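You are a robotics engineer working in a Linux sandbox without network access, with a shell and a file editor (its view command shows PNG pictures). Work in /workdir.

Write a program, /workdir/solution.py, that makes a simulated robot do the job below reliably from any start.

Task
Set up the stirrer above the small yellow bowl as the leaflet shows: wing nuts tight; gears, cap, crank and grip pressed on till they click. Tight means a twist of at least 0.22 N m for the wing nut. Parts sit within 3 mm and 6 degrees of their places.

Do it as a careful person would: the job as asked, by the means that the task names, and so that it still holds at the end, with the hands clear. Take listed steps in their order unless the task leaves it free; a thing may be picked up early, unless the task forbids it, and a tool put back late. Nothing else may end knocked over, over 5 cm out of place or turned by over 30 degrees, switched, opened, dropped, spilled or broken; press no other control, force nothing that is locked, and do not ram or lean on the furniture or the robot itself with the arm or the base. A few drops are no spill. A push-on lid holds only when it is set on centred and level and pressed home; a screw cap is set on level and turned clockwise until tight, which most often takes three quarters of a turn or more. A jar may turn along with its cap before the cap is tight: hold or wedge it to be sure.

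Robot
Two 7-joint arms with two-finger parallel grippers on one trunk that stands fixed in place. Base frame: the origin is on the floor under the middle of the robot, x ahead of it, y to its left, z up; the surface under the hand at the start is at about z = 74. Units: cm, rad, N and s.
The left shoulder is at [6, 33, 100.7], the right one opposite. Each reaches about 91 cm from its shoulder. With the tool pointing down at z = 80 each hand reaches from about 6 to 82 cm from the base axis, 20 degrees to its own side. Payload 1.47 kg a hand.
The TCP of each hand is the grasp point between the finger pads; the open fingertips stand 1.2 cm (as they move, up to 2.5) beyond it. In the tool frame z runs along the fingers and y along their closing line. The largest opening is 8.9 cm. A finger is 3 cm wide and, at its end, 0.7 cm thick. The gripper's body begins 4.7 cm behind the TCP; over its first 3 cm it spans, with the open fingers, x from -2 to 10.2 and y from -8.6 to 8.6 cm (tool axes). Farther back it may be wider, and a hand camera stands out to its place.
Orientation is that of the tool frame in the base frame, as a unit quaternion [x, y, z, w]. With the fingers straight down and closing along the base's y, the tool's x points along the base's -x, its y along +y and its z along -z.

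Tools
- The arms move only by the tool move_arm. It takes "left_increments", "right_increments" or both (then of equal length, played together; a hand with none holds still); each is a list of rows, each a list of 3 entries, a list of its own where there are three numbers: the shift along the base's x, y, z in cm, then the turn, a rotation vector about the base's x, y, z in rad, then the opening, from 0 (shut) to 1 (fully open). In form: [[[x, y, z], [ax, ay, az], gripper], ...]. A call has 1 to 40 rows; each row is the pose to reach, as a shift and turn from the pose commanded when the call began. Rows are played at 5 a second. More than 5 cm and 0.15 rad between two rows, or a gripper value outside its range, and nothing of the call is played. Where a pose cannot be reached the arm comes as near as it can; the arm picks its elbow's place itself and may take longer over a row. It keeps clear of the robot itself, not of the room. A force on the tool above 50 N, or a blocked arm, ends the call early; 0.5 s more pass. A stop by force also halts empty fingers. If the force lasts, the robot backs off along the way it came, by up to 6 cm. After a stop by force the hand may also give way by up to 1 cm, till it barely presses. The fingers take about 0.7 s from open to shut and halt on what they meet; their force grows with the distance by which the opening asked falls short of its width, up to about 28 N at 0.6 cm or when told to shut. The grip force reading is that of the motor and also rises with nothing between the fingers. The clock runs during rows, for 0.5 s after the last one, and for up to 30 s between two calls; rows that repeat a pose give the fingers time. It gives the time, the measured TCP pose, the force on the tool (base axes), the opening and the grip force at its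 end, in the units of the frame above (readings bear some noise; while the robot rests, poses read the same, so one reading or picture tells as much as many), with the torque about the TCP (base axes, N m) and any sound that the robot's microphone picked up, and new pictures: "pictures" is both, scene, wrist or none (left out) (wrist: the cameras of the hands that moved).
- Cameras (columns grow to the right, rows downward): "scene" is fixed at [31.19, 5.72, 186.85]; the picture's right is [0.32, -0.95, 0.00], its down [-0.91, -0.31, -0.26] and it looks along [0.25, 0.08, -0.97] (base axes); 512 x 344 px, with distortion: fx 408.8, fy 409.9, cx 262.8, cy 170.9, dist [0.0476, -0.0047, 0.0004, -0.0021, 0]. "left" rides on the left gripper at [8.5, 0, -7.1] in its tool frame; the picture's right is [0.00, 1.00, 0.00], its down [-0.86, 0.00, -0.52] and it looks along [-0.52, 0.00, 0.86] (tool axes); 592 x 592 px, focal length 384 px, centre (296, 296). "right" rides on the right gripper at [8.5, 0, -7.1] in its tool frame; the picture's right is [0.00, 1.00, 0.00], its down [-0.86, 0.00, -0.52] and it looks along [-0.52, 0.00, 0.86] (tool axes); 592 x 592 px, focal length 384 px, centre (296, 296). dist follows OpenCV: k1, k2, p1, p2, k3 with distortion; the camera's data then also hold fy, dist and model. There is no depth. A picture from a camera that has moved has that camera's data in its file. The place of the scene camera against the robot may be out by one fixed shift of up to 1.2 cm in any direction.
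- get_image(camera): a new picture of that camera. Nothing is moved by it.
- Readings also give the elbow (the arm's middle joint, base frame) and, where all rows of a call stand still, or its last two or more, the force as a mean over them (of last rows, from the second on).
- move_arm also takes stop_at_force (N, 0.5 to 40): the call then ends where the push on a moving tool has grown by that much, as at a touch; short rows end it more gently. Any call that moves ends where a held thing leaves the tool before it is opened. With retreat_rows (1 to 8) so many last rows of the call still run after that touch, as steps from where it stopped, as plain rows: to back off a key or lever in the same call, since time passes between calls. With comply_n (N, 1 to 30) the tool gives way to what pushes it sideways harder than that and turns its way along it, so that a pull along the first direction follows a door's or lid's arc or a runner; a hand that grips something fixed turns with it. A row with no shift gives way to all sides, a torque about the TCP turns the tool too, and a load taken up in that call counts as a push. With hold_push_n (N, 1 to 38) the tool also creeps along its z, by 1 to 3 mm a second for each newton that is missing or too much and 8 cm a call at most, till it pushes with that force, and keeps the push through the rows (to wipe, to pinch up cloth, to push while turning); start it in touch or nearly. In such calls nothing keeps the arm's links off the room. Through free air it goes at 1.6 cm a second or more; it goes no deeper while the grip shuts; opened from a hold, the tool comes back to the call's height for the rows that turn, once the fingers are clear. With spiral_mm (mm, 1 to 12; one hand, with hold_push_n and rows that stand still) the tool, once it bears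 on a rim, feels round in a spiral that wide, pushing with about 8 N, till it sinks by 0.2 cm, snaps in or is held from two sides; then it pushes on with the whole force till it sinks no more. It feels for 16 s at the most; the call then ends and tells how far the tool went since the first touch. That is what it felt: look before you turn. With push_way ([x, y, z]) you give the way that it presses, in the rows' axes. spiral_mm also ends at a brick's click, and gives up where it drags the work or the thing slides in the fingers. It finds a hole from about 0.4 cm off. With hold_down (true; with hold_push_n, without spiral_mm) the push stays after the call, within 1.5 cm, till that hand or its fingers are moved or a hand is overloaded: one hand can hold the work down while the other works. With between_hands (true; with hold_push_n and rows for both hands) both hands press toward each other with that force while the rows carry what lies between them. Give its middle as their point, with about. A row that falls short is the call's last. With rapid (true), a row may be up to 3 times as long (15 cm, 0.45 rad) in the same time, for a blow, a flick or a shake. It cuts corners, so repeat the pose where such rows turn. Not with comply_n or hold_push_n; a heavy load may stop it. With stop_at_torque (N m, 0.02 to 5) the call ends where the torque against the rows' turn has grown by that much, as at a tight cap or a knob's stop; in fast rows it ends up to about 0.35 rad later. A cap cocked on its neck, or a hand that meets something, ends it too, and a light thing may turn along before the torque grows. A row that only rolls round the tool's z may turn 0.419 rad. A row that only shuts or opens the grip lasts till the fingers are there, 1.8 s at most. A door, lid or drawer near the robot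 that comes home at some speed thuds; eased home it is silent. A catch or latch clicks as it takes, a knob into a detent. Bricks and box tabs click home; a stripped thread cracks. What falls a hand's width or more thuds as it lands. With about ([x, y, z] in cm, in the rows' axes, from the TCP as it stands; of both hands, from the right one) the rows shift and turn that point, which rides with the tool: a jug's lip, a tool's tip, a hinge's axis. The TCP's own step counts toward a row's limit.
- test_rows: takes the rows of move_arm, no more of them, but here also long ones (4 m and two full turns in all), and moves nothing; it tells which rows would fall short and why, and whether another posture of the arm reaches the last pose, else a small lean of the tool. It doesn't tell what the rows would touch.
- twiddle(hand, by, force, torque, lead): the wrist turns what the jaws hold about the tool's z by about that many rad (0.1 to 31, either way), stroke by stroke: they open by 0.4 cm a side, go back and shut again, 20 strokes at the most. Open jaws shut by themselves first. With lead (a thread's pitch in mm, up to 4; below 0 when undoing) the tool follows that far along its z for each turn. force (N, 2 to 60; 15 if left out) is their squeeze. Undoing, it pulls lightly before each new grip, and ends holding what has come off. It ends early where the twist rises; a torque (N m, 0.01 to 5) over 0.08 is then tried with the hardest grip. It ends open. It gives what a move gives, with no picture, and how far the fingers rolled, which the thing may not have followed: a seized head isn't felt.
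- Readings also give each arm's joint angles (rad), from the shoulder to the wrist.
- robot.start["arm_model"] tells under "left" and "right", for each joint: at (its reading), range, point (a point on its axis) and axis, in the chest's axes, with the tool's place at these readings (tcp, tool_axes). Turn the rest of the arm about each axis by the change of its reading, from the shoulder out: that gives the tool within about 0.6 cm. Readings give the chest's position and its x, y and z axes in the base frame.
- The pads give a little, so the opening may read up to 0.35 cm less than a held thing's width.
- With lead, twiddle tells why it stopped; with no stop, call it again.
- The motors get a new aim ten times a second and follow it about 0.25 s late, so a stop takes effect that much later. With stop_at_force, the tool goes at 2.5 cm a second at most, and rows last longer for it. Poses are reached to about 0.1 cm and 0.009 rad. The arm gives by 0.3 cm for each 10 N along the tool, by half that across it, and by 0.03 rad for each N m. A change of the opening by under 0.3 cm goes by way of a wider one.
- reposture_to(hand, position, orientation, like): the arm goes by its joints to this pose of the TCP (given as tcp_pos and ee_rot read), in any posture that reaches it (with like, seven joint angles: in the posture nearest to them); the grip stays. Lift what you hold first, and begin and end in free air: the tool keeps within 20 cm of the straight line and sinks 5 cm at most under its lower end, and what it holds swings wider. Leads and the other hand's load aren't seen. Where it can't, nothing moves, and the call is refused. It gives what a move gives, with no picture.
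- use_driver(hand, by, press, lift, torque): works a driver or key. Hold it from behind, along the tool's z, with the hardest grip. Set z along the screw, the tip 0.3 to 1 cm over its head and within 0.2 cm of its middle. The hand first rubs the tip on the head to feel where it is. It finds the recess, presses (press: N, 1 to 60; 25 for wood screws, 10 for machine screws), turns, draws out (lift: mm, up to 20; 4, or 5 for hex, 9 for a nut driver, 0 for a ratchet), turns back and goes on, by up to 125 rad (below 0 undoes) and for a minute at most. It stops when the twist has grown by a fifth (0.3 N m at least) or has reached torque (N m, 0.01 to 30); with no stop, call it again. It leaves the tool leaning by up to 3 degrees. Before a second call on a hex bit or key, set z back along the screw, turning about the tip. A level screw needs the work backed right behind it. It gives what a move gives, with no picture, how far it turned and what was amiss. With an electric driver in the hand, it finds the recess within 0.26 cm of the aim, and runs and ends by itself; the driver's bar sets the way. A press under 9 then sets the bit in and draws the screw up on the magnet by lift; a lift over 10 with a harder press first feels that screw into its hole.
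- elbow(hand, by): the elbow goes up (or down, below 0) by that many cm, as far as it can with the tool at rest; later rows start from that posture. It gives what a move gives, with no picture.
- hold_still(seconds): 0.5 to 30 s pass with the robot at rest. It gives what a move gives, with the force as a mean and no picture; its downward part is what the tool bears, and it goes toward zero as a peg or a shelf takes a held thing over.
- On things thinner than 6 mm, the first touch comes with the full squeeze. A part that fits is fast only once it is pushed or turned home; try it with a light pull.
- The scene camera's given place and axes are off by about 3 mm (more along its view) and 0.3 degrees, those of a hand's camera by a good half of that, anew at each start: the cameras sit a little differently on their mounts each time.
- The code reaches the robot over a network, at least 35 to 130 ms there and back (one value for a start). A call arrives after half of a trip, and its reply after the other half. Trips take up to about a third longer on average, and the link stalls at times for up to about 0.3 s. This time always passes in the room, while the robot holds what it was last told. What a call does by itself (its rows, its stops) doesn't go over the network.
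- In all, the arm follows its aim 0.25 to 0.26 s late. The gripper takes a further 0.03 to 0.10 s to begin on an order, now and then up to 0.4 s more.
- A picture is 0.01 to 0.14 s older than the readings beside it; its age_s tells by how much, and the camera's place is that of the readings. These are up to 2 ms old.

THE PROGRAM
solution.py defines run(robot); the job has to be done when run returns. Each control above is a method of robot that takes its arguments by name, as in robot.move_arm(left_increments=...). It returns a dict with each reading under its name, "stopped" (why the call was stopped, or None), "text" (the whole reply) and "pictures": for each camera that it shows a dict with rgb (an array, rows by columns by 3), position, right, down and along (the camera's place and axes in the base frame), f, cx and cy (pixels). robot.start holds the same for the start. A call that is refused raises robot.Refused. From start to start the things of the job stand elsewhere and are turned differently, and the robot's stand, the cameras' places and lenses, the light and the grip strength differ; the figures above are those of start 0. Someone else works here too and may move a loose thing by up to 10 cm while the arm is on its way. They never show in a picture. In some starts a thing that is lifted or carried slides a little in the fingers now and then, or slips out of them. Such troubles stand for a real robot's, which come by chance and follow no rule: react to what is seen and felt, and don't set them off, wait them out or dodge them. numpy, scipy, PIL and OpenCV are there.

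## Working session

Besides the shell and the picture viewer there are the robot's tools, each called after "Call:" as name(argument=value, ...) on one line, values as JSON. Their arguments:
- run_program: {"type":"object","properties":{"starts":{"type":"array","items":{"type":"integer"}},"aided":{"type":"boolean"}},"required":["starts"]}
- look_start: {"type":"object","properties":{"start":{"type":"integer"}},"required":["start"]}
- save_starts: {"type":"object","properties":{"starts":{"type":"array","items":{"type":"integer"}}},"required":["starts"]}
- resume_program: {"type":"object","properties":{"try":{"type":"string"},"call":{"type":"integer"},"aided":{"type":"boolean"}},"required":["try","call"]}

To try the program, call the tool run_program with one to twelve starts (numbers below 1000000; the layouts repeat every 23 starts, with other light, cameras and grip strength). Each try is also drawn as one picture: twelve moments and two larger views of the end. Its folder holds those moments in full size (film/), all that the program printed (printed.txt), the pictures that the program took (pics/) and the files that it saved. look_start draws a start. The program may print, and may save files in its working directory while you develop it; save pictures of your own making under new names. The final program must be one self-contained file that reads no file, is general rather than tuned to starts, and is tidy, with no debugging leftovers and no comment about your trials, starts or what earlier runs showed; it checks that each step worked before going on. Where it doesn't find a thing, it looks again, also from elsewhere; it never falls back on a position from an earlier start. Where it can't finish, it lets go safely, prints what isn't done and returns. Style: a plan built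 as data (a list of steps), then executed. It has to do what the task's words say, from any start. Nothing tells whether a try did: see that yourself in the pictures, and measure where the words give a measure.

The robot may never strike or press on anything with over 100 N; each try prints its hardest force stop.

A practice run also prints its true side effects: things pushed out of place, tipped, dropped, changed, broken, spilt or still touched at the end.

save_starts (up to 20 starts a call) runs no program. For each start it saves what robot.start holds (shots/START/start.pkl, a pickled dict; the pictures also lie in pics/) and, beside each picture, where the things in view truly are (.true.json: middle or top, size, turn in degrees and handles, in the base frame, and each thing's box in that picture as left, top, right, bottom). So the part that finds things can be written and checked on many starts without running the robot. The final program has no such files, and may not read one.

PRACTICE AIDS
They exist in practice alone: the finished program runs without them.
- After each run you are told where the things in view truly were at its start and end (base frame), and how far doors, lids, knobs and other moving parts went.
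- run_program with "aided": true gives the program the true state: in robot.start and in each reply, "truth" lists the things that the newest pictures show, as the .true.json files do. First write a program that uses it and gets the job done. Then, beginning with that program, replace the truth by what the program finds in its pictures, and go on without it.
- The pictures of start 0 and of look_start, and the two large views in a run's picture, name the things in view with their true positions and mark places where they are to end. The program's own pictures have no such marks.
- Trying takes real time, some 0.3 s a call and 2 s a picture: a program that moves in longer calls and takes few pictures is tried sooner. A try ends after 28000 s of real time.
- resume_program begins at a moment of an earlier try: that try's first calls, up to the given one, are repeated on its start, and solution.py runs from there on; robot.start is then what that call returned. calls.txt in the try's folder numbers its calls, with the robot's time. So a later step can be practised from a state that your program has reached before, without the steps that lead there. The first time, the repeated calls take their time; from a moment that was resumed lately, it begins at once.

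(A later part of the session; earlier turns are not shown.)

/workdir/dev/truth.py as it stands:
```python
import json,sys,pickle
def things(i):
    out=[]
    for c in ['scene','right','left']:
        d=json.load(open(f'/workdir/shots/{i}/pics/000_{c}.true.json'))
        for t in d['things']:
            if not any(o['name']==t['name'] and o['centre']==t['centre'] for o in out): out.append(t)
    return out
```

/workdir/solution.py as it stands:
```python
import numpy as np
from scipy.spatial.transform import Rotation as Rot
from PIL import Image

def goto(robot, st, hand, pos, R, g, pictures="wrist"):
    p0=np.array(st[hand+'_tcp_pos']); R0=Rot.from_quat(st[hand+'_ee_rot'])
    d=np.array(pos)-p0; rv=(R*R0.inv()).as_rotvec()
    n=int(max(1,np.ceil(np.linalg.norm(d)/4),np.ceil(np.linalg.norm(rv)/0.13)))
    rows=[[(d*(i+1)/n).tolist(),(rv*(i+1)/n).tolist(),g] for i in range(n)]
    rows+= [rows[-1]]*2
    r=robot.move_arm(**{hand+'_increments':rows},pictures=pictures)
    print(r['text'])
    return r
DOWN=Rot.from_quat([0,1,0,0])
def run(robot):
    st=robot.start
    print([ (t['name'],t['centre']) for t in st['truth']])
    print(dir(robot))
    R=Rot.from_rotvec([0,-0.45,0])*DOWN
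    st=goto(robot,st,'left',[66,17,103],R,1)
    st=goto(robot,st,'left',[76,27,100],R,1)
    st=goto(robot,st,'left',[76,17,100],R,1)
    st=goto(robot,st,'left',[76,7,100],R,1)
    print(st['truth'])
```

View /workdir/pics/a.png

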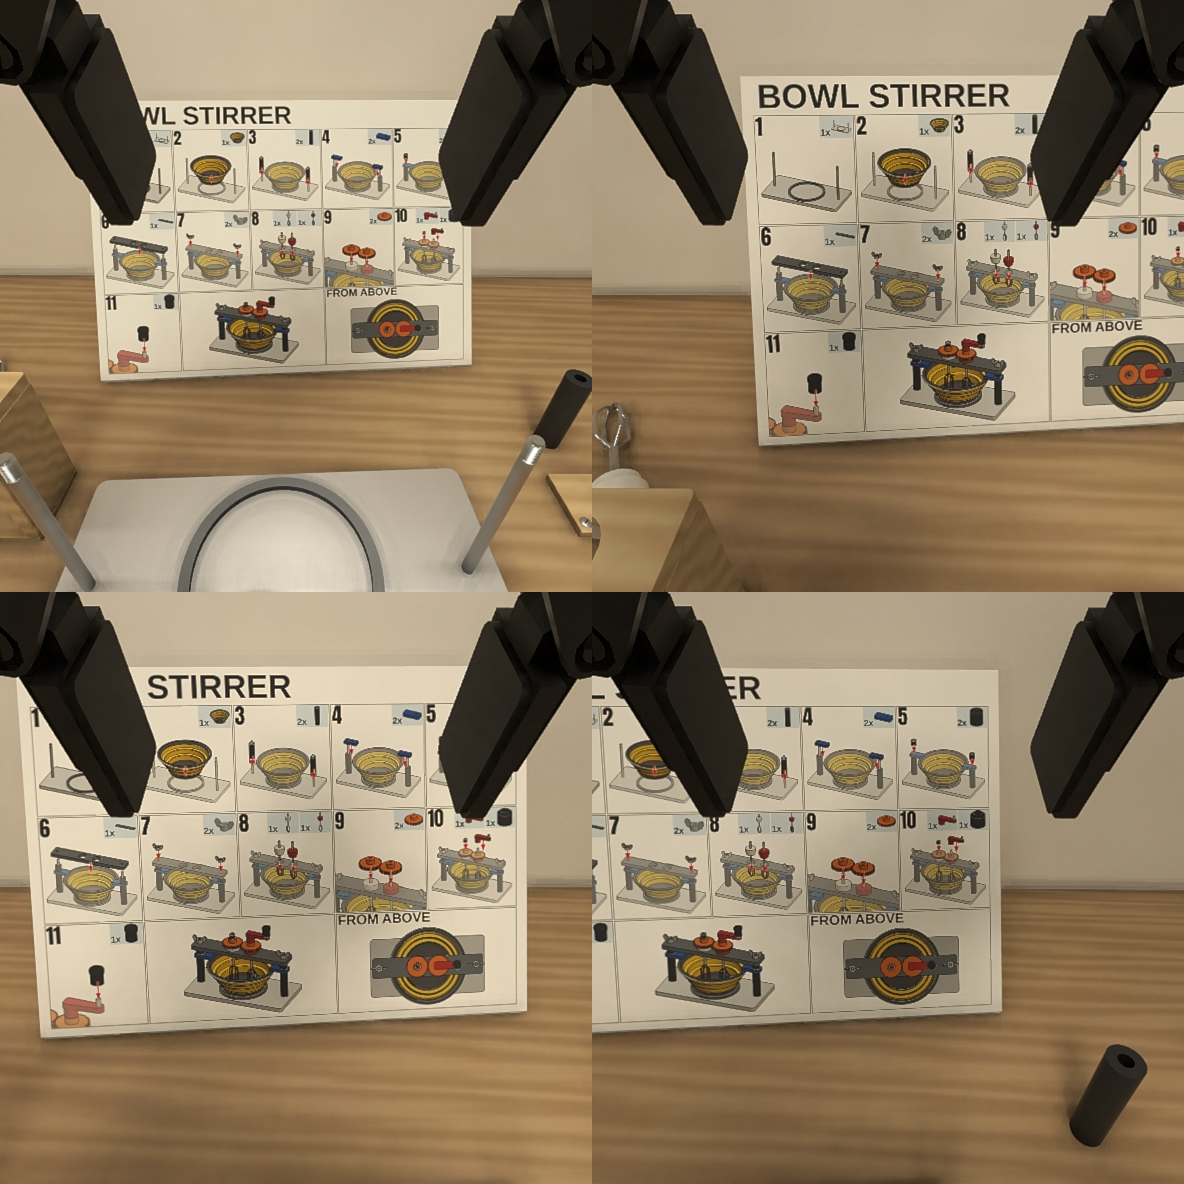

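```bash
cd /workdir; cat > dev/ortho.py <<'E'
import numpy as np, cv2, pickle, json
def project(cam,P):
    d=P-np.array(cam['position'])
    x=d@np.array(cam['right']); y=d@np.array(cam['down']); z=d@np.array(cam['along'])
    x=x/np.maximum(z,1e-3); y=y/np.maximum(z,1e-3)
    if 'dist' in cam:
        k1,k2,p1,p2,k3=cam['dist']; r=x*x+y*y
        s=1+k1*r+k2*r*r+k3*r**3
        x,y=x*s+2*p1*x*y+p2*(r+2*x*x), y*s+p1*(r+2*y*y)+2*p2*x*y
    return np.stack([cam['f']*x+cam['cx'],cam.get('fy',cam['f'])*y+cam['cy']],-1)
def ortho(cam,z=74,x0=25,x1=100,y0=-55,y1=80,s=4):
    X,Y=np.meshgrid(np.arange(x1,x0,-1/s),np.arange(y1,y0,-1/s),indexing='ij')
    uv=project(cam,np.stack([X,Y,np.full_like(X,z)],-1)).astype(np.float32)
    return cv2.remap(np.asarray(cam['rgb']),uv[...,0],uv[...,1],cv2.INTER_LINEAR)
E
python3 -c "
import sys; sys.path.insert(0,'dev')
from truth import *
import numpy as np
for i in range(23):
    T=things(i)
    b=[t for t in T if t['name']=='stirrer base'][0]
    def f(n): return ' '.join('(%.0f,%.0f y%.0f t%d)'%(t['centre'][0],t['centre'][1],t['yaw'],t['tilt']) for t in T if t['name']==n)
    print(i,'base',f('stirrer base'),'bowl',f('small folding bowl'),'br',f('stirrer bridge'),'red',f('red beater'),'wh',f('white beater'),'pil',f('long pillar'),'cr',f('stirrer crank'))
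"
```

```text
0 base (66,18 y-88 t0) bowl (53,52 y80 t0) br (52,15 y94 t0) red (74,60 y-103 t85) wh (83,48 y130 t84) pil (59,-10 y-44 t0) (78,-7 y-162 t0) cr 
1 base (63,22 y-85 t0) bowl (44,55 y139 t0) br (34,21 y-90 t0) red (71,51 y-91 t85) wh (46,37 y5 t85) pil (73,-13 y-120 t0) (63,-27 y-178 t90) cr 
2 base (48,18 y-97 t0) bowl (37,61 y47 t0) br (32,21 y94 t0) red (58,39 y167 t3) wh (48,40 y94 t87) pil (64,-8 y84 t0) (37,-14 y67 t0) cr (65,-17 y-63 t21)
3 base (50,20 y-90 t0) bowl (41,58 y-134 t0) br (31,24 y-87 t0) red (52,41 y-1 t85) wh (63,51 y16 t86) pil (64,-15 y56 t0) (45,-18 y-128 t0) cr 
4 base (44,10 y-90 t0) bowl (35,47 y65 t0) br (29,16 y-97 t0) red (63,36 y-123 t87) wh (63,25 y-38 t85) pil (35,-46 y46 t0) (36,-30 y77 t0) cr (42,-28 y138 t22)
5 base (52,31 y-91 t0) bowl (37,69 y177 t0) br (36,34 y-76 t0) red (65,48 y-27 t85) wh (57,72 y-84 t85) pil (66,30 y-131 t0) (65,19 y-128 t0) cr 
6 base (61,18 y-82 t0) bowl (46,54 y98 t0) br (45,16 y-82 t0) red (46,31 y54 t85) wh (39,30 y-101 t95) pil (43,-27 y59 t0) (34,3 y-126 t0) cr 
7 base (50,16 y-87 t0) bowl (40,48 y-1 t0) br (33,14 y-103 t0) red (60,59 y-59 t85) wh (64,44 y33 t85) pil (64,12 y70 t0) (62,0 y85 t0) cr 
8 base (45,14 y-90 t0) bowl (33,49 y-95 t0) br (28,19 y-107 t0) red (61,50 y-38 t85) wh (61,56 y-49 t87) pil (67,-15 y174 t0) (58,-22 y-167 t0) cr 
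9 base (58,16 y97 t0) bowl (46,52 y44 t0) br (75,18 y-89 t0) red (83,48 y-161 t85) wh (67,56 y70 t87) pil (50,-28 y-145 t0) (61,-16 y93 t0) cr 
10 base (50,17 y-86 t0) bowl (41,53 y92 t0) br (36,18 y-89 t0) red (30,38 y-19 t85) wh (64,52 y-149 t85) pil (31,-22 y-166 t0) (74,-17 y-145 t0) cr 
11 base (50,15 y-90 t0) bowl (39,50 y109 t0) br (35,16 y-90 t0) red (66,38 y-44 t86) wh (67,43 y139 t85) pil (45,-15 y150 t0) (44,-21 y17 t0) cr 
12 base (55,15 y-90 t0) bowl (42,52 y-32 t0) br (39,15 y-90 t0) red (49,32 y22 t96) wh (72,51 y-55 t85) pil (77,-26 y-27 t0) (48,-3 y98 t0) cr 
13 base (53,30 y-93 t0) bowl (41,62 y72 t0) br (37,31 y-89 t0) red (65,50 y-21 t85) wh (67,37 y139 t85) pil (30,-6 y-176 t0) (42,0 y-140 t0) cr 
14 base (50,25 y-90 t0) bowl (43,57 y169 t0) br (34,26 y-91 t0) red (66,26 y-8 t85) wh (66,42 y-173 t85) pil (62,15 y89 t0) (40,18 y-12 t0) cr 
15 base (54,19 y-90 t0) bowl (44,59 y159 t0) br (39,13 y-82 t0) red (76,42 y100 t85) wh (74,32 y144 t85) pil (30,3 y-93 t0) (58,-7 y-109 t0) cr 
16 base (52,27 y89 t0) bowl (48,66 y-104 t0) br (34,27 y-91 t0) red (71,29 y146 t85) wh (72,43 y154 t85) pil (47,-28 y-167 t0) (69,4 y-96 t0) cr 
17 base (55,22 y87 t0) bowl (46,52 y-1 t0) br (37,24 y-92 t0) red (70,24 y-179 t86) wh (64,67 y164 t85) pil (70,8 y75 t0) (72,-13 y-60 t90) cr 
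18 base (64,24 y90 t0) bowl (46,56 y-113 t0) br (42,26 y-97 t0) red (67,66 y114 t85) wh (74,46 y-2 t85) pil (58,-8 y139 t0) (48,-15 y-96 t0) cr 
19 base (50,20 y-90 t0) bowl (40,53 y-172 t0) br (32,21 y-85 t0) red (64,56 y-21 t86) wh (53,66 y-175 t85) pil (42,-2 y108 t0) (30,-20 y146 t0) cr 
20 base (50,30 y-90 t0) bowl (39,64 y-51 t0) br (34,30 y-87 t0) red (58,74 y-96 t85) wh (37,41 y-84 t88) pil (47,4 y49 t0) (44,-2 y-153 t0) cr (64,-16 y10 t22)
21 base (50,20 y-90 t0) bowl (42,51 y81 t0) br (34,20 y-90 t0) red (61,58 y14 t85) wh (36,34 y120 t95) pil (46,-21 y166 t0) (49,-13 y-64 t0) cr 
22 base (60,10 y-90 t0) bowl (46,45 y-57 t0) br (46,9 y-84 t0) red (76,32 y6 t85) wh (77,42 y23 t87) pil (75,11 y134 t0) (60,-13 y34 t0) cr 
```

Call:
look_start(start=8)

```text
clock: 0.0
left_tcp_pos: [45.29, 9.51, 104.09]
left_ee_rot: [0.0, 1.0, 0.0, 0.0]
left_ft_force: [0.2, -0.1, 0.0]
left_wrist_torque: [0.0, 0.02, -0.03]
left_gripper_width: 8.86
left_finger_force: 0.0
left_joint angles: [0.501, -0.073, 0.037, 1.909, 0.003, 1.304, -2.604]
left_elbow: [8.54, 31.35, 130.11]
right_tcp_pos: [40.83, -28.41, 106.1]
right_ee_rot: [0.0, 1.0, 0.0, 0.0]
right_ft_force: [0.3, 0.1, -0.1]
right_wrist_torque: [-0.01, 0.01, -0.02]
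right_gripper_width: 8.92
right_finger_force: 0.2
right_joint angles: [1.48, -0.892, -0.873, 2.138, -0.641, 1.655, -2.367]
right_elbow: [8.3, -53.93, 121.77]
chest position: [0.0, 0.01, 100.71]
chest axes: [[1.0, 0.0004, 0.0], [-0.0004, 1.0, 0.0], [0.0, 0.0, 1.0]]
pictures: runs/004_start8/pics/000_scene.png, runs/004_start8/pics/000_right.png, runs/004_start8/pics/000_left.png
```

```bash
cd /workdir; cat > dev/camtools.py <<'E'
import numpy as np, cv2, json
from PIL import Image
def load(path):
    c=json.load(open(path.replace('.png','.json'))); c['rgb']=np.array(Image.open(path).convert('RGB')); return c
def ray(c,u,v):
    d=np.array(c['along'])+np.array(c['right'])*(u-c['cx'])/c['f']+np.array(c['down'])*(v-c['cy'])/c['f']
    return d/np.linalg.norm(d)
def onz(c,u,v,z):
    d=ray(c,u,v); p=np.array(c['position']); return p+d*(z-p[2])/d[2]
def tri(obs):
    A=np.zeros((3,3)); b=np.zeros(3)
    for c,u,v in obs:
        d=ray(c,u,v); M=np.eye(3)-np.outer(d,d); A+=M; b+=M@np.array(c['position'])
    return np.linalg.solve(A,b)
def montage(ims,cols,path,scale=1):
    ims=[Image.fromarray(i) if isinstance(i,np.ndarray) else i for i in ims]
    if scale!=1: ims=[i.resize((int(i.width*scale),int(i.height*scale)),Image.LANCZOS) for i in ims]
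    w=max(i.width for i in ims); h=max(i.height for i in ims)
    W=Image.new('RGB',(w*cols,h*((len(ims)+cols-1)//cols)))
    for i,im in enumerate(ims): W.paste(im,(w*(i%cols),h*(i//cols)))
    W.save(path)
E
python3 -c "
import sys; sys.path.insert(0,'dev')
from camtools import *
a,b,c,d=[load(f'runs/003_start0/pics/00{i}_left.png') for i in (1,2,3,5)]
r=lambda u,v:(591-u,591-v)
print(tri([(a,*r(102,380)),(b,*r(759-592,445)),(c,*r(42,1037-592))]))
print(tri([(a,*r(471,365)),(c,*r(527,1011-592)),(d,*r(1001-592,1011-592))]))
print(tri([(b,*r(740-592,76)),(c,*r(17,668-592))]))
"

```

```text
[85.54501782 38.06346178 74.56463713]
[88.12103591 -3.79976093 74.60339548]
[100.73151805  39.10947272 100.63078636]
```

View /workdir/runs/004_start8/pics/000_scene.png

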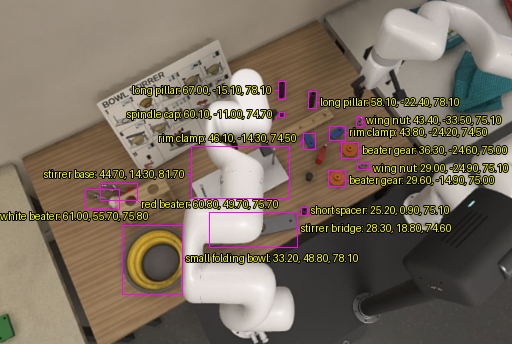

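```bash
cd /workdir; cat > dev/lib0.py <<'E'
import numpy as np, pickle
from scipy.spatial.transform import Rotation as Rot
from PIL import Image
DOWN=Rot.from_quat([0,1,0,0])
CAM=np.array([8.5,0,-7.1]); ALONG=np.array([-0.5176,0,0.8556])
class B:
    def __init__(s,robot): s.r=robot; s.st=robot.start; s.n=0
    def goto(s,hand,pos,R,g,pictures="none",**kw):
        st=s.st
        p0=np.array(st[hand+'_tcp_pos']); R0=Rot.from_quat(st[hand+'_ee_rot'])
        d=np.array(pos)-p0; rv=(R*R0.inv()).as_rotvec()
        n=int(max(1,np.ceil(np.linalg.norm(d)/4),np.ceil(np.linalg.norm(rv)/0.13)))
        rows=[[(d*(i+1)/n).tolist(),(rv*(i+1)/n).tolist(),g] for i in range(n)]
        rows+= [rows[-1]]*2
        s.st=r=s.r.move_arm(**{hand+'_increments':rows},pictures=pictures,**kw)
        print(hand,np.round(pos,1),r[hand+'_tcp_pos'],r['stopped'],r[hand+'_joint angles'])
        return r
    def look(s,hand,pt,dist,yaw=0,pitch=0,name=None,g=1):
        R=Rot.from_rotvec([0,0,yaw])*Rot.from_rotvec([0,-pitch,0])*DOWN
        tcp=np.array(pt)-R.apply(ALONG*dist+CAM)
        r=s.goto(hand,tcp,R,g,'wrist')
        if name: pickle.dump(r['pictures'][hand],open(name+'.pkl','wb'))
        return r
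E
cat dev/lib0.py > solution.py; cat >> solution.py <<'E'
def run(robot):
    b=B(robot)
    b.look('left',[76,28,95],22,0,0.5)
    for i,y in enumerate([29,19,9,-1]):
        b.look('left',[65+10.5,y,74.6+18.5],17,0,0.5,f'l0_{i}')
    for i,y in enumerate([-1,9,19,29]):
        b.look('left',[65+6.5,y,74.6+11.5],17,0,0.5,f'l1_{i}')
    for i,y in enumerate([29,15,1]):
        b.look('left',[65+3,y,74.6+5],17,0,0.35,f'l2_{i}')
    b.goto('left',[55,20,105],DOWN,1)
E
```

```text
(no output)
```

Call:
run_program(starts=[8])

```text
start 8: the program ran to its end; ended at 23 s after 13 calls; force stops 0; side effects: none; picture: runs/005_start8/film.png
truly, at the start (base frame, cm): stirrer base middle [44.7, 14.3, 81.7], turned -90.0 degrees; small folding bowl middle [33.2, 48.8, 78.1], turned -95.0 degrees; stirrer bridge middle [28.3, 18.8, 74.6], turned -107.0 degrees; red beater middle [60.8, 49.7, 75.7], turned -38.0 degrees; long pillar middle [67.0, -15.1, 78.1], turned 174.0 degrees; rim clamp middle [46.1, -14.3, 74.5], turned -7.0 degrees; short spacer middle [58.1, 1.4, 75.1], turned -173.0 degrees; white beater middle [61.0, 55.7, 75.8], turned -49.0 degrees; long pillar middle [58.1, -22.4, 78.1], turned -167.0 degrees; rim clamp middle [43.8, -24.2, 74.5], turned 102.0 degrees; short spacer middle [25.2, 0.9, 75.1], turned -8.0 degrees; wing nut middle [29.0, -24.9, 75.1], turned 68.0 degrees; wing nut middle [43.4, -33.5, 75.1], turned 120.0 degrees; beater gear middle [36.3, -24.6, 75.0], turned -104.0 degrees; beater gear middle [29.6, -14.9, 75.0], turned -97.0 degrees; spindle cap middle [60.1, -11.0, 74.7], turned -62.0 degrees
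truly, at the end (base frame, cm): stirrer base middle [44.7, 14.3, 81.7], turned -90.0 degrees; small folding bowl middle [33.2, 48.8, 78.1], turned -95.0 degrees; stirrer bridge middle [28.3, 18.8, 74.6], turned -107.0 degrees; red beater middle [60.8, 49.7, 75.7], turned -38.0 degrees; long pillar middle [67.0, -15.1, 78.1], turned 174.0 degrees; rim clamp middle [46.1, -14.3, 74.5], turned -7.0 degrees; short spacer middle [58.1, 1.4, 75.1], turned -173.0 degrees; white beater middle [61.0, 55.7, 75.8], turned -49.0 degrees; long pillar middle [58.1, -22.4, 78.1], turned -167.0 degrees; rim clamp middle [43.8, -24.2, 74.5], turned 102.0 degrees; short spacer middle [25.2, 0.9, 75.1], turned -8.0 degrees; wing nut middle [29.0, -24.9, 75.1], turned 68.0 degrees; wing nut middle [43.4, -33.5, 75.1], turned 120.0 degrees; beater gear middle [36.3, -24.6, 75.0], turned -104.0 degrees; beater gear middle [29.6, -14.9, 75.0], turned -97.0 degrees; spindle cap middle [60.1, -11.0, 74.7], turned -62.0 degrees
left [ 67.8  28.  103.9] [67.78, 27.97, 103.91] None [0.253, 0.136, -0.169, 1.861, -0.035, 0.649, -3.028]
left [71.7 29.  99.5] [71.71, 28.97, 99.44] None [0.143, 0.297, -0.084, 1.778, -0.01, 0.565, -3.063]
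left [71.7 19.  99.5] [71.55, 19.1, 99.5] None [0.295, 0.342, -0.073, 1.707, -0.148, 0.607, -2.806]
left [71.7  9.  99.5] [71.77, 8.89, 99.52] None [0.438, 0.461, -0.056, 1.52, -0.244, 0.707, -2.597]
left [71.7 -1.  99.5] [71.7, -0.99, 99.36] None [0.564, 0.648, -0.038, 1.218, -0.295, 0.866, -2.459]
left [67.7 -1.  92.5] [67.75, -0.9, 92.57] None [0.653, 0.567, -0.122, 1.548, -0.346, 0.628, -2.339]
left [67.7  9.  92.5] [67.55, 8.94, 92.38] None [0.499, 0.41, -0.105, 1.806, -0.33, 0.487, -2.47]
left [67.7 19.  92.5] [67.62, 19.0, 92.6] None [0.3, 0.307, -0.068, 1.963, -0.25, 0.394, -2.691]
left [67.7 29.  92.5] [67.79, 29.02, 92.49] None [0.061, 0.265, 0.005, 2.033, -0.079, 0.346, -3.012]
left [65.2 29.  86.5] [65.05, 29.15, 86.54] None [0.054, 0.33, 0.016, 2.056, -0.084, 0.405, -3.002]
left [65.2 15.  86.5] [65.16, 14.85, 86.51] None [0.302, 0.415, 0.014, 1.915, -0.232, 0.492, -2.639]
left [65.2  1.  86.5] [65.29, 1.02, 86.3] None [0.536, 0.6, -0.007, 1.614, -0.283, 0.644, -2.407]
left [ 55  20 105] [54.97, 20.05, 105.31] None [0.234, 0.091, 0.028, 1.688, -0.009, 1.36, -2.882]
```

```bash
cd /workdir; ls runs/005_start8 runs/005_start8/* | head -50 | tr '\n' ' '; python3 -c "
import sys,pickle; sys.path.insert(0,'dev')
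from camtools import *
import glob
L=lambda n:pickle.load(open(glob.glob(f'runs/005_start8/**/{n}.pkl',recursive=True)[0],'rb'))['rgb'][::-1,::-1][150:480,100:500]
montage([L(n) for n in ['l0_1','l0_2','l0_3','l1_3','l1_2','l1_1','l1_0','l2_1','l2_2']],3,'pics/a.png',1.3)
"
```

```text
runs/005_start8/calls.txt runs/005_start8/film.png runs/005_start8/l0_0.pkl runs/005_start8/l0_1.pkl runs/005_start8/l0_2.pkl runs/005_start8/l0_3.pkl runs/005_start8/l1_0.pkl runs/005_start8/l1_1.pkl runs/005_start8/l1_2.pkl runs/005_start8/l1_3.pkl runs/005_start8/l2_0.pkl runs/005_start8/l2_1.pkl runs/005_start8/l2_2.pkl runs/005_start8/printed.txt runs/005_start8/solution.py  runs/005_start8: calls.txt film film.png l0_0.pkl l0_1.pkl l0_2.pkl l0_3.pkl l1_0.pkl l1_1.pkl l1_2.pkl l1_3.pkl l2_0.pkl l2_1.pkl l2_2.pkl pics printed.txt solution.py  runs/005_start8/film: 00_0s.png 01_0s.png 02_6s.png 03_6s.png 04_6s.png 05_12s.png 06_12s.png 07_19s.png 08_19s.png 09_19s.png 10_23s.png 11_23s.png  runs/005_start8/pics: 
```

View /workdir/pics/a.png

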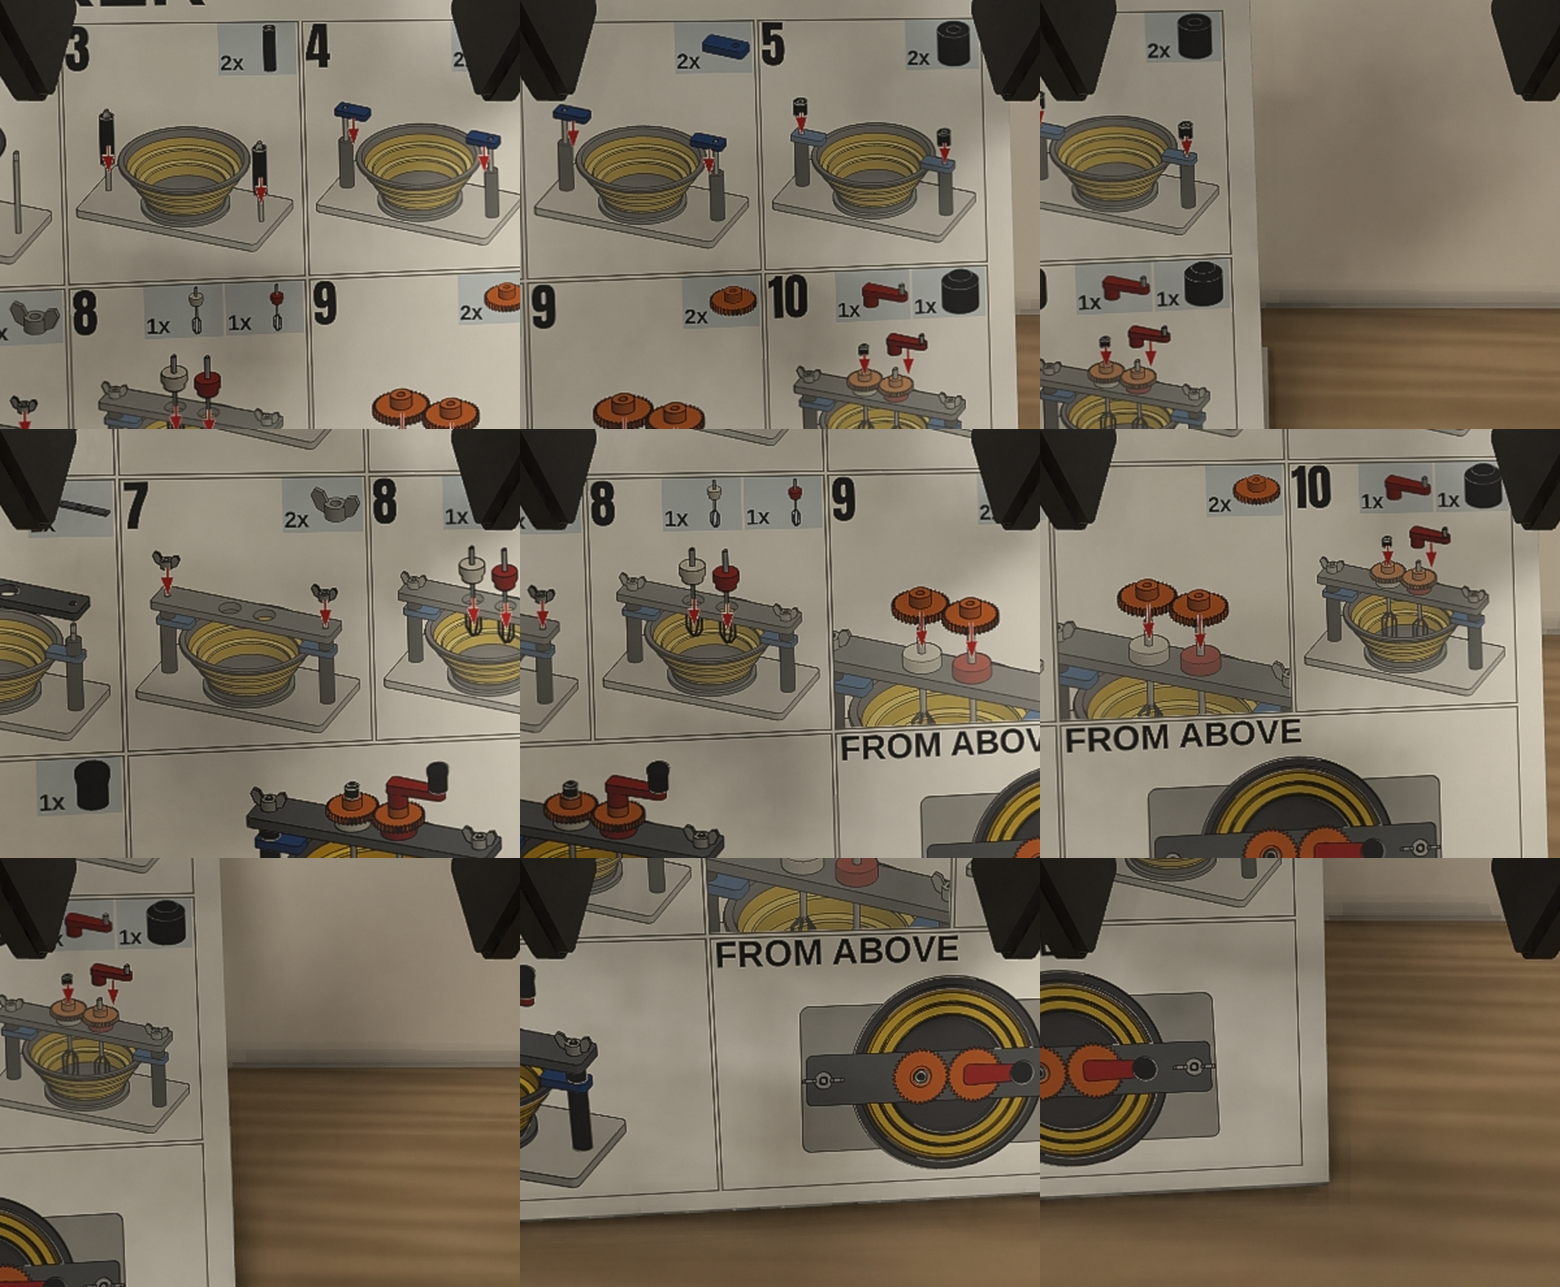

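```bash
cd /workdir; cat dev/lib0.py > solution.py; cat >> solution.py <<'E'
def run(robot):
    b=B(robot)
    b.look('right',[40,-20,74],30,0,-0.3,'over_r')
    for n,p in [('gear',[29.6,-14.9,75]),('nut',[29,-24.9,75]),('crank',[37,-15,75]),('clamp',[46.1,-14.3,75]),('grip',[33,-7,75]),('cap',[58.5,-9,75])]:
        b.look('right',p,16 if n!='cap' else 19,0,-0.3,n+'_a')
        b.look('right',p,16 if n!='cap' else 21,0,0.35,n+'_b')
        b.look('right',p,24,0,0)
    b.goto('right',[40,-30,100],DOWN,1)
    b.look('left',[44.7,14.3,75],33,0,-0.5,'base_a')
    b.look('left',[44.7,27.3,88],16,0,0.3,'rod_a')
    b.goto('left',[40,25,102],DOWN,1)
    b.look('left',[28.3,18.8,75],33,0,-0.5,'bridge_a')
    b.look('left',[33.2,48.8,78],30,0,-0.5,'bowl_a')
    b.look('left',[33.2,48.8,78],30,0,0.4,'bowl_b')
    b.look('left',[61,52,76],28,0,-0.5,'beat_a')
    b.look('left',[61,52,76],22,0,-0.5,'beat_b')
E
```

```text
(no output)
```

Call:
run_program(starts=[8])

```text
start 8: the program ran to its end; ended at 55 s after 28 calls; force stops 0; side effects: none; picture: runs/006_start8/film.png
truly, at the start (base frame, cm): stirrer base middle [44.7, 14.3, 81.7], turned -90.0 degrees; small folding bowl middle [33.2, 48.8, 78.1], turned -95.0 degrees; stirrer bridge middle [28.3, 18.8, 74.6], turned -107.0 degrees; red beater middle [60.8, 49.7, 75.7], turned -38.0 degrees; long pillar middle [67.0, -15.1, 78.1], turned 174.0 degrees; rim clamp middle [46.1, -14.3, 74.5], turned -7.0 degrees; short spacer middle [58.1, 1.4, 75.1], turned -173.0 degrees; white beater middle [61.0, 55.7, 75.8], turned -49.0 degrees; long pillar middle [58.1, -22.4, 78.1], turned -167.0 degrees; rim clamp middle [43.8, -24.2, 74.5], turned 102.0 degrees; short spacer middle [25.2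, 0.9, 75.1], turned -8.0 degrees; wing nut middle [29.0, -24.9, 75.1], turned 68.0 degrees; wing nut middle [43.4, -33.5, 75.1], turned 120.0 degrees; beater gear middle [36.3, -24.6, 75.0], turned -104.0 degrees; beater gear middle [29.6, -14.9, 75.0], turned -97.0 degrees; spindle cap middle [60.1, -11.0, 74.7], turned -62.0 degrees
truly, at the end (base frame, cm): stirrer base middle [44.7, 14.3, 81.7], turned -90.0 degrees; small folding bowl middle [33.2, 48.8, 78.1], turned -95.0 degrees; stirrer bridge middle [28.3, 18.8, 74.6], turned -107.0 degrees; red beater middle [60.8, 49.7, 75.7], turned -38.0 degrees; long pillar middle [67.0, -15.1, 78.1], turned 174.0 degrees; rim clamp middle [46.1, -14.3, 74.5], turned -7.0 degrees; short spacer middle [58.1, 1.4, 75.1], turned -173.0 degrees; white beater middle [61.0, 55.7, 75.8], turned -49.0 degrees; long pillar middle [58.1, -22.4, 78.1], turned -167.0 degrees; rim clamp middle [43.8, -24.2, 74.5], turned 102.0 degrees; short spacer middle [25.2, 0.9, 75.1], turned -8.0 degrees; wing nut middle [29.0, -24.9, 75.1], turned 68.0 degrees; wing nut middle [43.4, -33.5, 75.1], turned 120.0 degrees; beater gear middle [36.3, -24.6, 75.0], turned -104.0 degrees; beater gear middle [29.6, -14.9, 75.0], turned -97.0 degrees; spindle cap middle [60.1, -11.0, 74.7], turned -62.0 degrees
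145, -1.833]
right [ 31.2 -24.9  81.2] [31.13, -24.83, 81.08] None [1.607, -0.806, -1.401, 2.648, -0.745, 1.162, -2.264]
right [ 26.9 -24.9  81.3] [27.73, -24.86, 81.32] None [1.004, -1.063, -0.956, 3.156, -1.211, 0.942, -1.99]
right [ 25.1 -24.9  88.4] [24.97, -24.8, 88.31] None [1.164, -1.216, -0.747, 2.951, -0.712, 1.363, -2.108]
right [ 39.2 -15.   81.2] [39.14, -15.09, 81.23] None [2.25, -0.642, -1.772, 2.3, -0.557, 1.065, -2.264]
right [ 34.9 -15.   81.3] [35.09, -14.99, 81.33] None [1.511, -0.38, -1.025, 2.82, -1.223, 0.508, -1.574]
right [ 33.1 -15.   88.4] [33.0, -15.0, 88.56] None [1.611, -0.677, -0.988, 2.625, -0.651, 1.042, -2.03]
right [ 48.3 -14.3  81.2] [48.2, -14.32, 81.16] None [2.543, -0.749, -2.025, 1.944, -0.565, 1.19, -2.347]
right [ 44.  -14.3  81.3] [44.23, -14.23, 81.32] None [2.271, -0.138, -1.864, 2.587, -0.96, 0.316, -1.866]
right [ 42.2 -14.3  88.4] [42.08, -14.19, 88.45] None [1.866, -0.417, -1.333, 2.375, -0.515, 0.937, -2.265]
right [35.2 -7.  81.2] [35.2, -7.38, 81.11] None [2.534, -0.524, -1.874, 2.299, -0.379, 0.963, -2.199]
right [30.9 -7.  81.3] [30.96, -6.85, 81.28] None [1.796, -0.22, -0.962, 2.731, -1.028, 0.517, -1.407]
right [29.1 -7.  88.4] [29.0, -7.04, 88.5] None [1.871, -0.545, -0.998, 2.571, -0.559, 0.963, -1.861]
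right [59.9 -9.  84.1] [60.09, -8.66, 84.26] None [2.991, -1.004, -2.213, 1.203, -0.579, 1.513, -2.435]
right [52.5 -9.  84.4] [52.51, -9.22, 84.27] None [2.646, -0.396, -2.122, 2.225, -0.99, 0.59, -1.888]
right [54.6 -9.  88.4] [54.66, -9.04, 88.52] None [2.674, -0.602, -2.042, 1.838, -0.607, 1.086, -2.276]
right [ 40 -30 100] [40.04, -30.19, 99.97] None [1.204, -0.784, -0.862, 2.342, -0.569, 1.408, -2.52]
left [47.3 14.3 97.7] [47.37, 14.33, 97.7] None [0.368, 0.342, -0.042, 1.559, 0.171, 1.719, -2.836]
left [43.  27.3 94.4] [42.8, 27.26, 94.29] None [0.271, -0.515, -0.098, 2.69, -0.161, 0.674, -2.85]
left [ 40  25 102] [40.01, 25.06, 102.06] None [0.344, -0.443, -0.093, 2.313, -0.047, 1.267, -2.868]
left [30.9 18.8 97.7] [30.86, 18.73, 97.69] None [0.429, -0.232, -0.058, 2.244, 0.168, 1.599, -2.798]
left [35.9 48.8 97.7] [35.82, 48.65, 97.73] None [1.23, -0.548, -1.353, 2.033, -0.517, 1.785, -3.06]
left [19.5 48.8 92.4] [21.51, 48.86, 92.87] None [0.319, -2.025, -0.852, 2.892, -0.993, 1.874, -3.065]
left [63.8 52.  93.7] [60.55, 51.57, 93.48] None [2.445, -1.255, -1.581, 0.74, -1.311, 2.232, -3.06]
left [64.1 52.  87.7] [60.87, 51.61, 92.73] None [2.48, -1.358, -1.34, 0.702, -1.571, 2.325, -3.058]
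```

```bash
cd /workdir; python3 -c "
import sys,pickle; sys.path.insert(0,'dev')
from camtools import *
L=lambda n:pickle.load(open(f'runs/006_start8/{n}.pkl','rb'))['rgb'][::-1,::-1]
C=lambda n:L(n)[176:416,176:416]
montage([C(n+s) for s in ['_a','_b'] for n in ['gear','nut','crank']]+[C(n+s) for s in ['_a','_b'] for n in ['clamp','grip','cap']],3,'pics/a.png',1.6)
montage([L(n) for n in ['over_r','base_a','rod_a','bridge_a','bowl_a','bowl_b','beat_a','beat_b']],3,'pics/b.png',0.85)
"
```

```text
(no output)
```

View /workdir/pics/a.png

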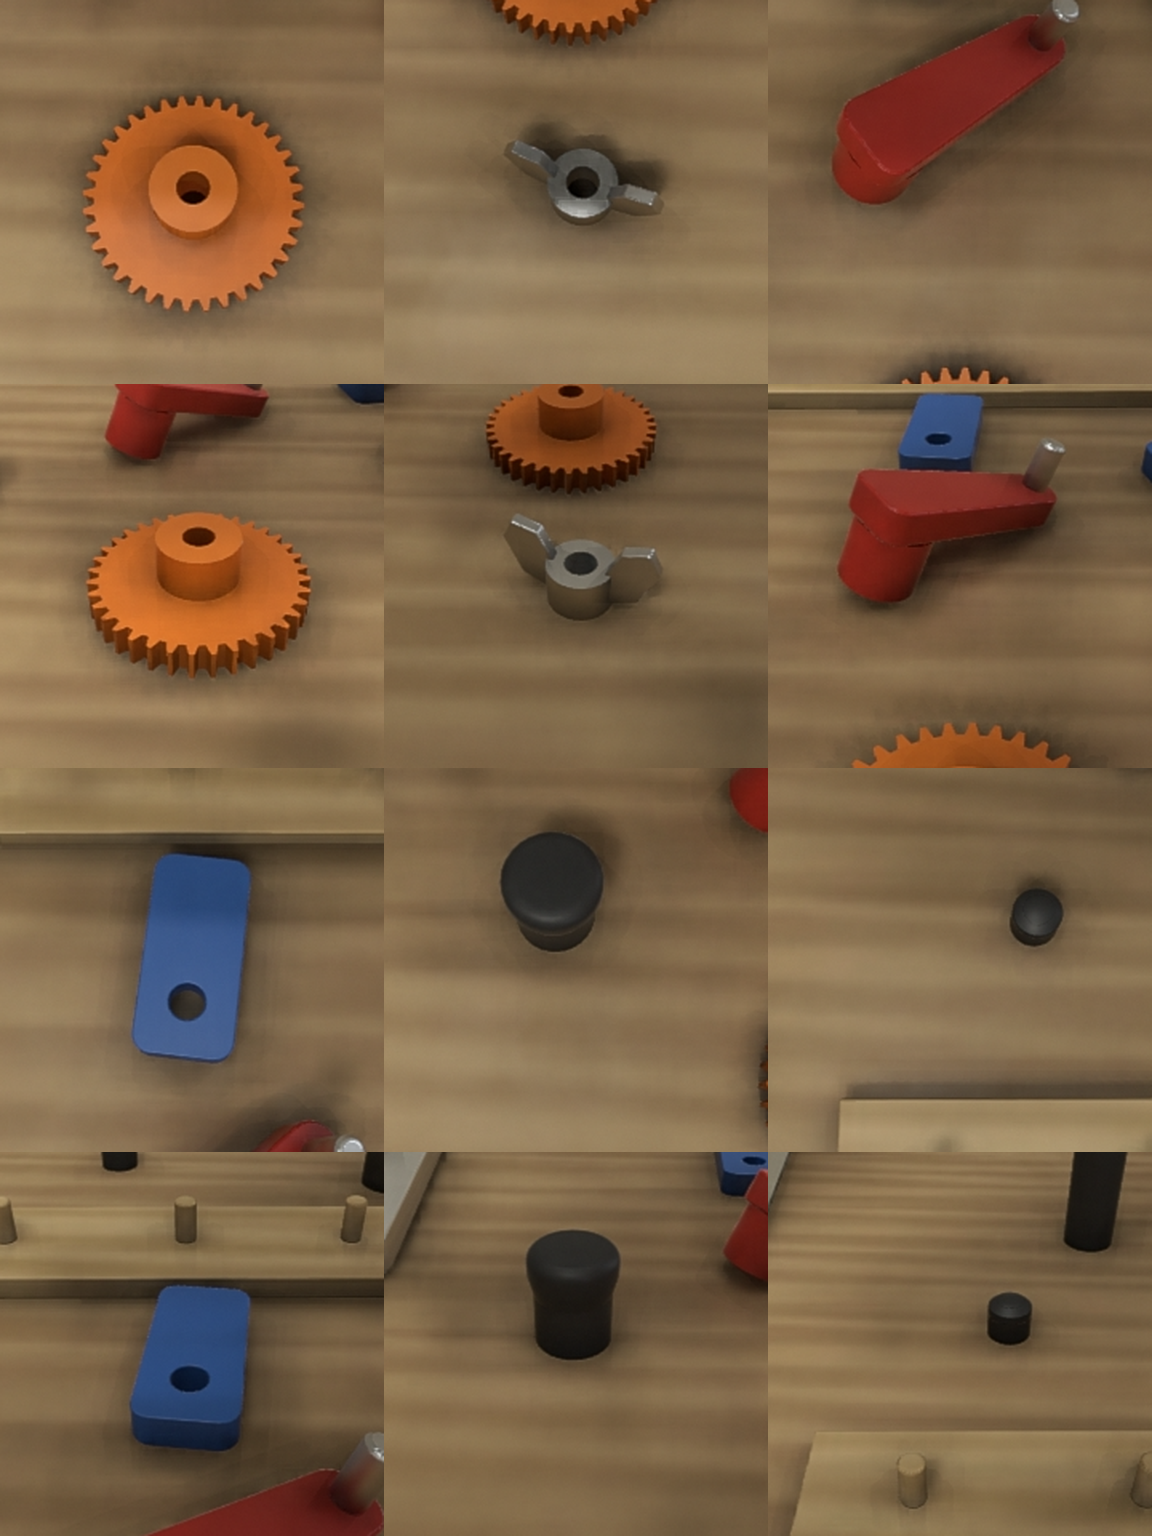

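View /workdir/pics/b.png

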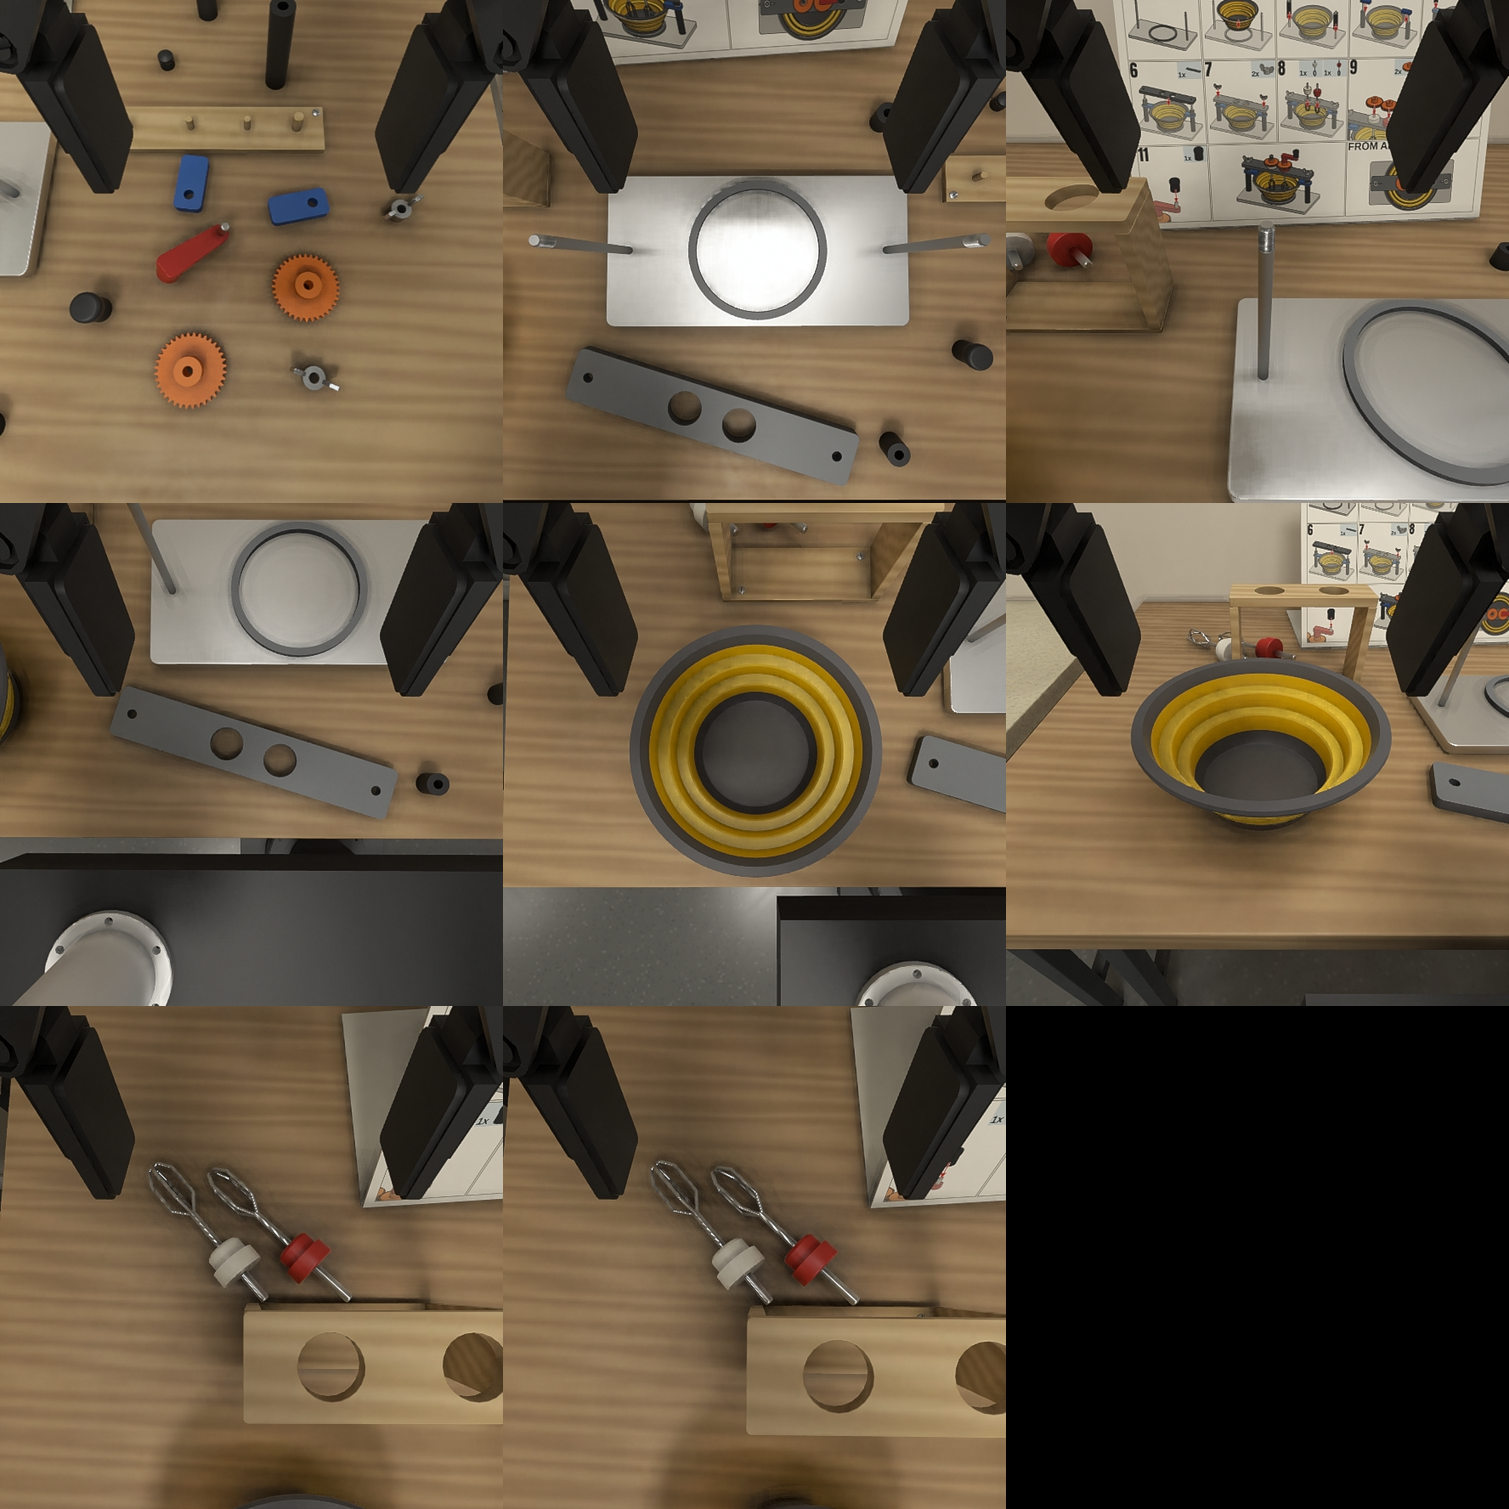

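```bash
cd /workdir; cat > dev/kin.py <<'E'
import numpy as np
from scipy.spatial.transform import Rotation as Rot
def rodrigues(axis, angle):
    K=np.array([[0,-axis[2],axis[1]],[axis[2],0,-axis[0]],[-axis[1],axis[0],0]])
    a=np.asarray(angle)[...,None,None]
    return np.eye(3)+np.sin(a)*K+(1-np.cos(a))*(K@K)
class Kin:
    def __init__(s,start,hand):
        m=start['arm_model'][hand]
        A=np.array(start['chest axes']).T; o=np.array(start['chest position'])
        s.at=np.array(m['at']); s.lim=np.array(m['range'])
        s.pt=np.array(m['point'])@A.T+o; s.ax=np.array(m['axis'])@A.T; s.ax/=np.linalg.norm(s.ax,axis=1)[:,None]
        s.tcp=A@np.array(m['tcp'])+o; s.R=A@np.array(m['tool_axes']).T
    def fk(s,q):
        q=np.atleast_2d(q); n=len(q)
        R=np.tile(np.eye(3),(n,1,1)); t=np.zeros((n,3)); P=[];X=[]
        for j in range(7):
            P.append(R@s.pt[j]+t); X.append(R@s.ax[j])
            R=R@rodrigues(s.ax[j],q[:,j]-s.at[j]); t=P[-1]-R@s.pt[j]
        return R@s.tcp+t,R@s.R,np.stack(P,1),np.stack(X,1)
E
python3 -c "
import sys,pickle,re; sys.path.insert(0,'dev')
from kin import *
np.set_printoptions(precision=3,suppress=True,linewidth=150)
s=pickle.load(open('shots/8/start.pkl','rb'))
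K={h:Kin(s,h) for h in ('left','right')}
for l in list(open('runs/006_start8/printed.txt'))[::3]:
    m=re.match(r'(\w+) \[.*?\] (\[.*?\]) (.*?) (\[.*\])',l)
    p=np.array(eval(m[2])); q=np.array(eval(m[4]))
    print(m[1],K[m[1]].fk(q)[0][0]-p)
for h in K:
    p,R,P,X=K[h].fk(np.zeros(7)); print(h,p,R[0],P[0],X[0],sep='\n')
"

```

```text
right [-0.036  0.072  0.004]
right [ 0.001  0.015 -0.031]
right [ 0.009  0.016 -0.005]
right [0.015 0.036 0.008]
right [0.027 0.031 0.016]
right [0.046 0.059 0.04 ]
right [-0.007  0.045 -0.008]
left [-0.045  0.082 -0.052]
left [-0.013  0.04   0.014]
left [-0.032 -0.001  0.005]
left
[[ -4.12   33.005 188.935]]
[[-1.  0.  0.]
 [-0. -1. -0.]
 [ 0. -0.  1.]]
[[  5.987  33.012 100.71 ]
 [  5.987  33.012 100.71 ]
 [  5.986  33.014 130.007]
 [ 11.237  33.019 130.007]
 [  3.481  33.01  164.256]
 [  3.481  33.01  164.256]
 [ -4.12   33.005 173.955]]
[[ 0.  0. -1.]
 [-0.  1.  0.]
 [ 0. -0. -1.]
 [-0.  1.  0.]
 [ 0.  0. -1.]
 [-0.  1.  0.]
 [-0.  0. -1.]]
right
[[ -4.075 -32.984 188.958]]
[[-1.     0.001  0.   ]
 [-0.001 -1.     0.   ]
 [ 0.     0.     1.   ]]
[[  6.013 -32.988 100.71 ]
 [  6.013 -32.988 100.71 ]
 [  6.015 -32.986 130.016]
 [ 11.265 -32.987 130.012]
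 [  3.514 -32.987 164.269]
 [  3.514 -32.987 164.269]
 [ -4.082 -32.986 173.978]]
[[ 0.  0.  1.]
 [-0.  1.  0.]
 [ 0. -0.  1.]
 [-0.  1.  0.]
 [ 0. -0.  1.]
 [-0.  1. -0.]
 [ 0.  0.  1.]]
```

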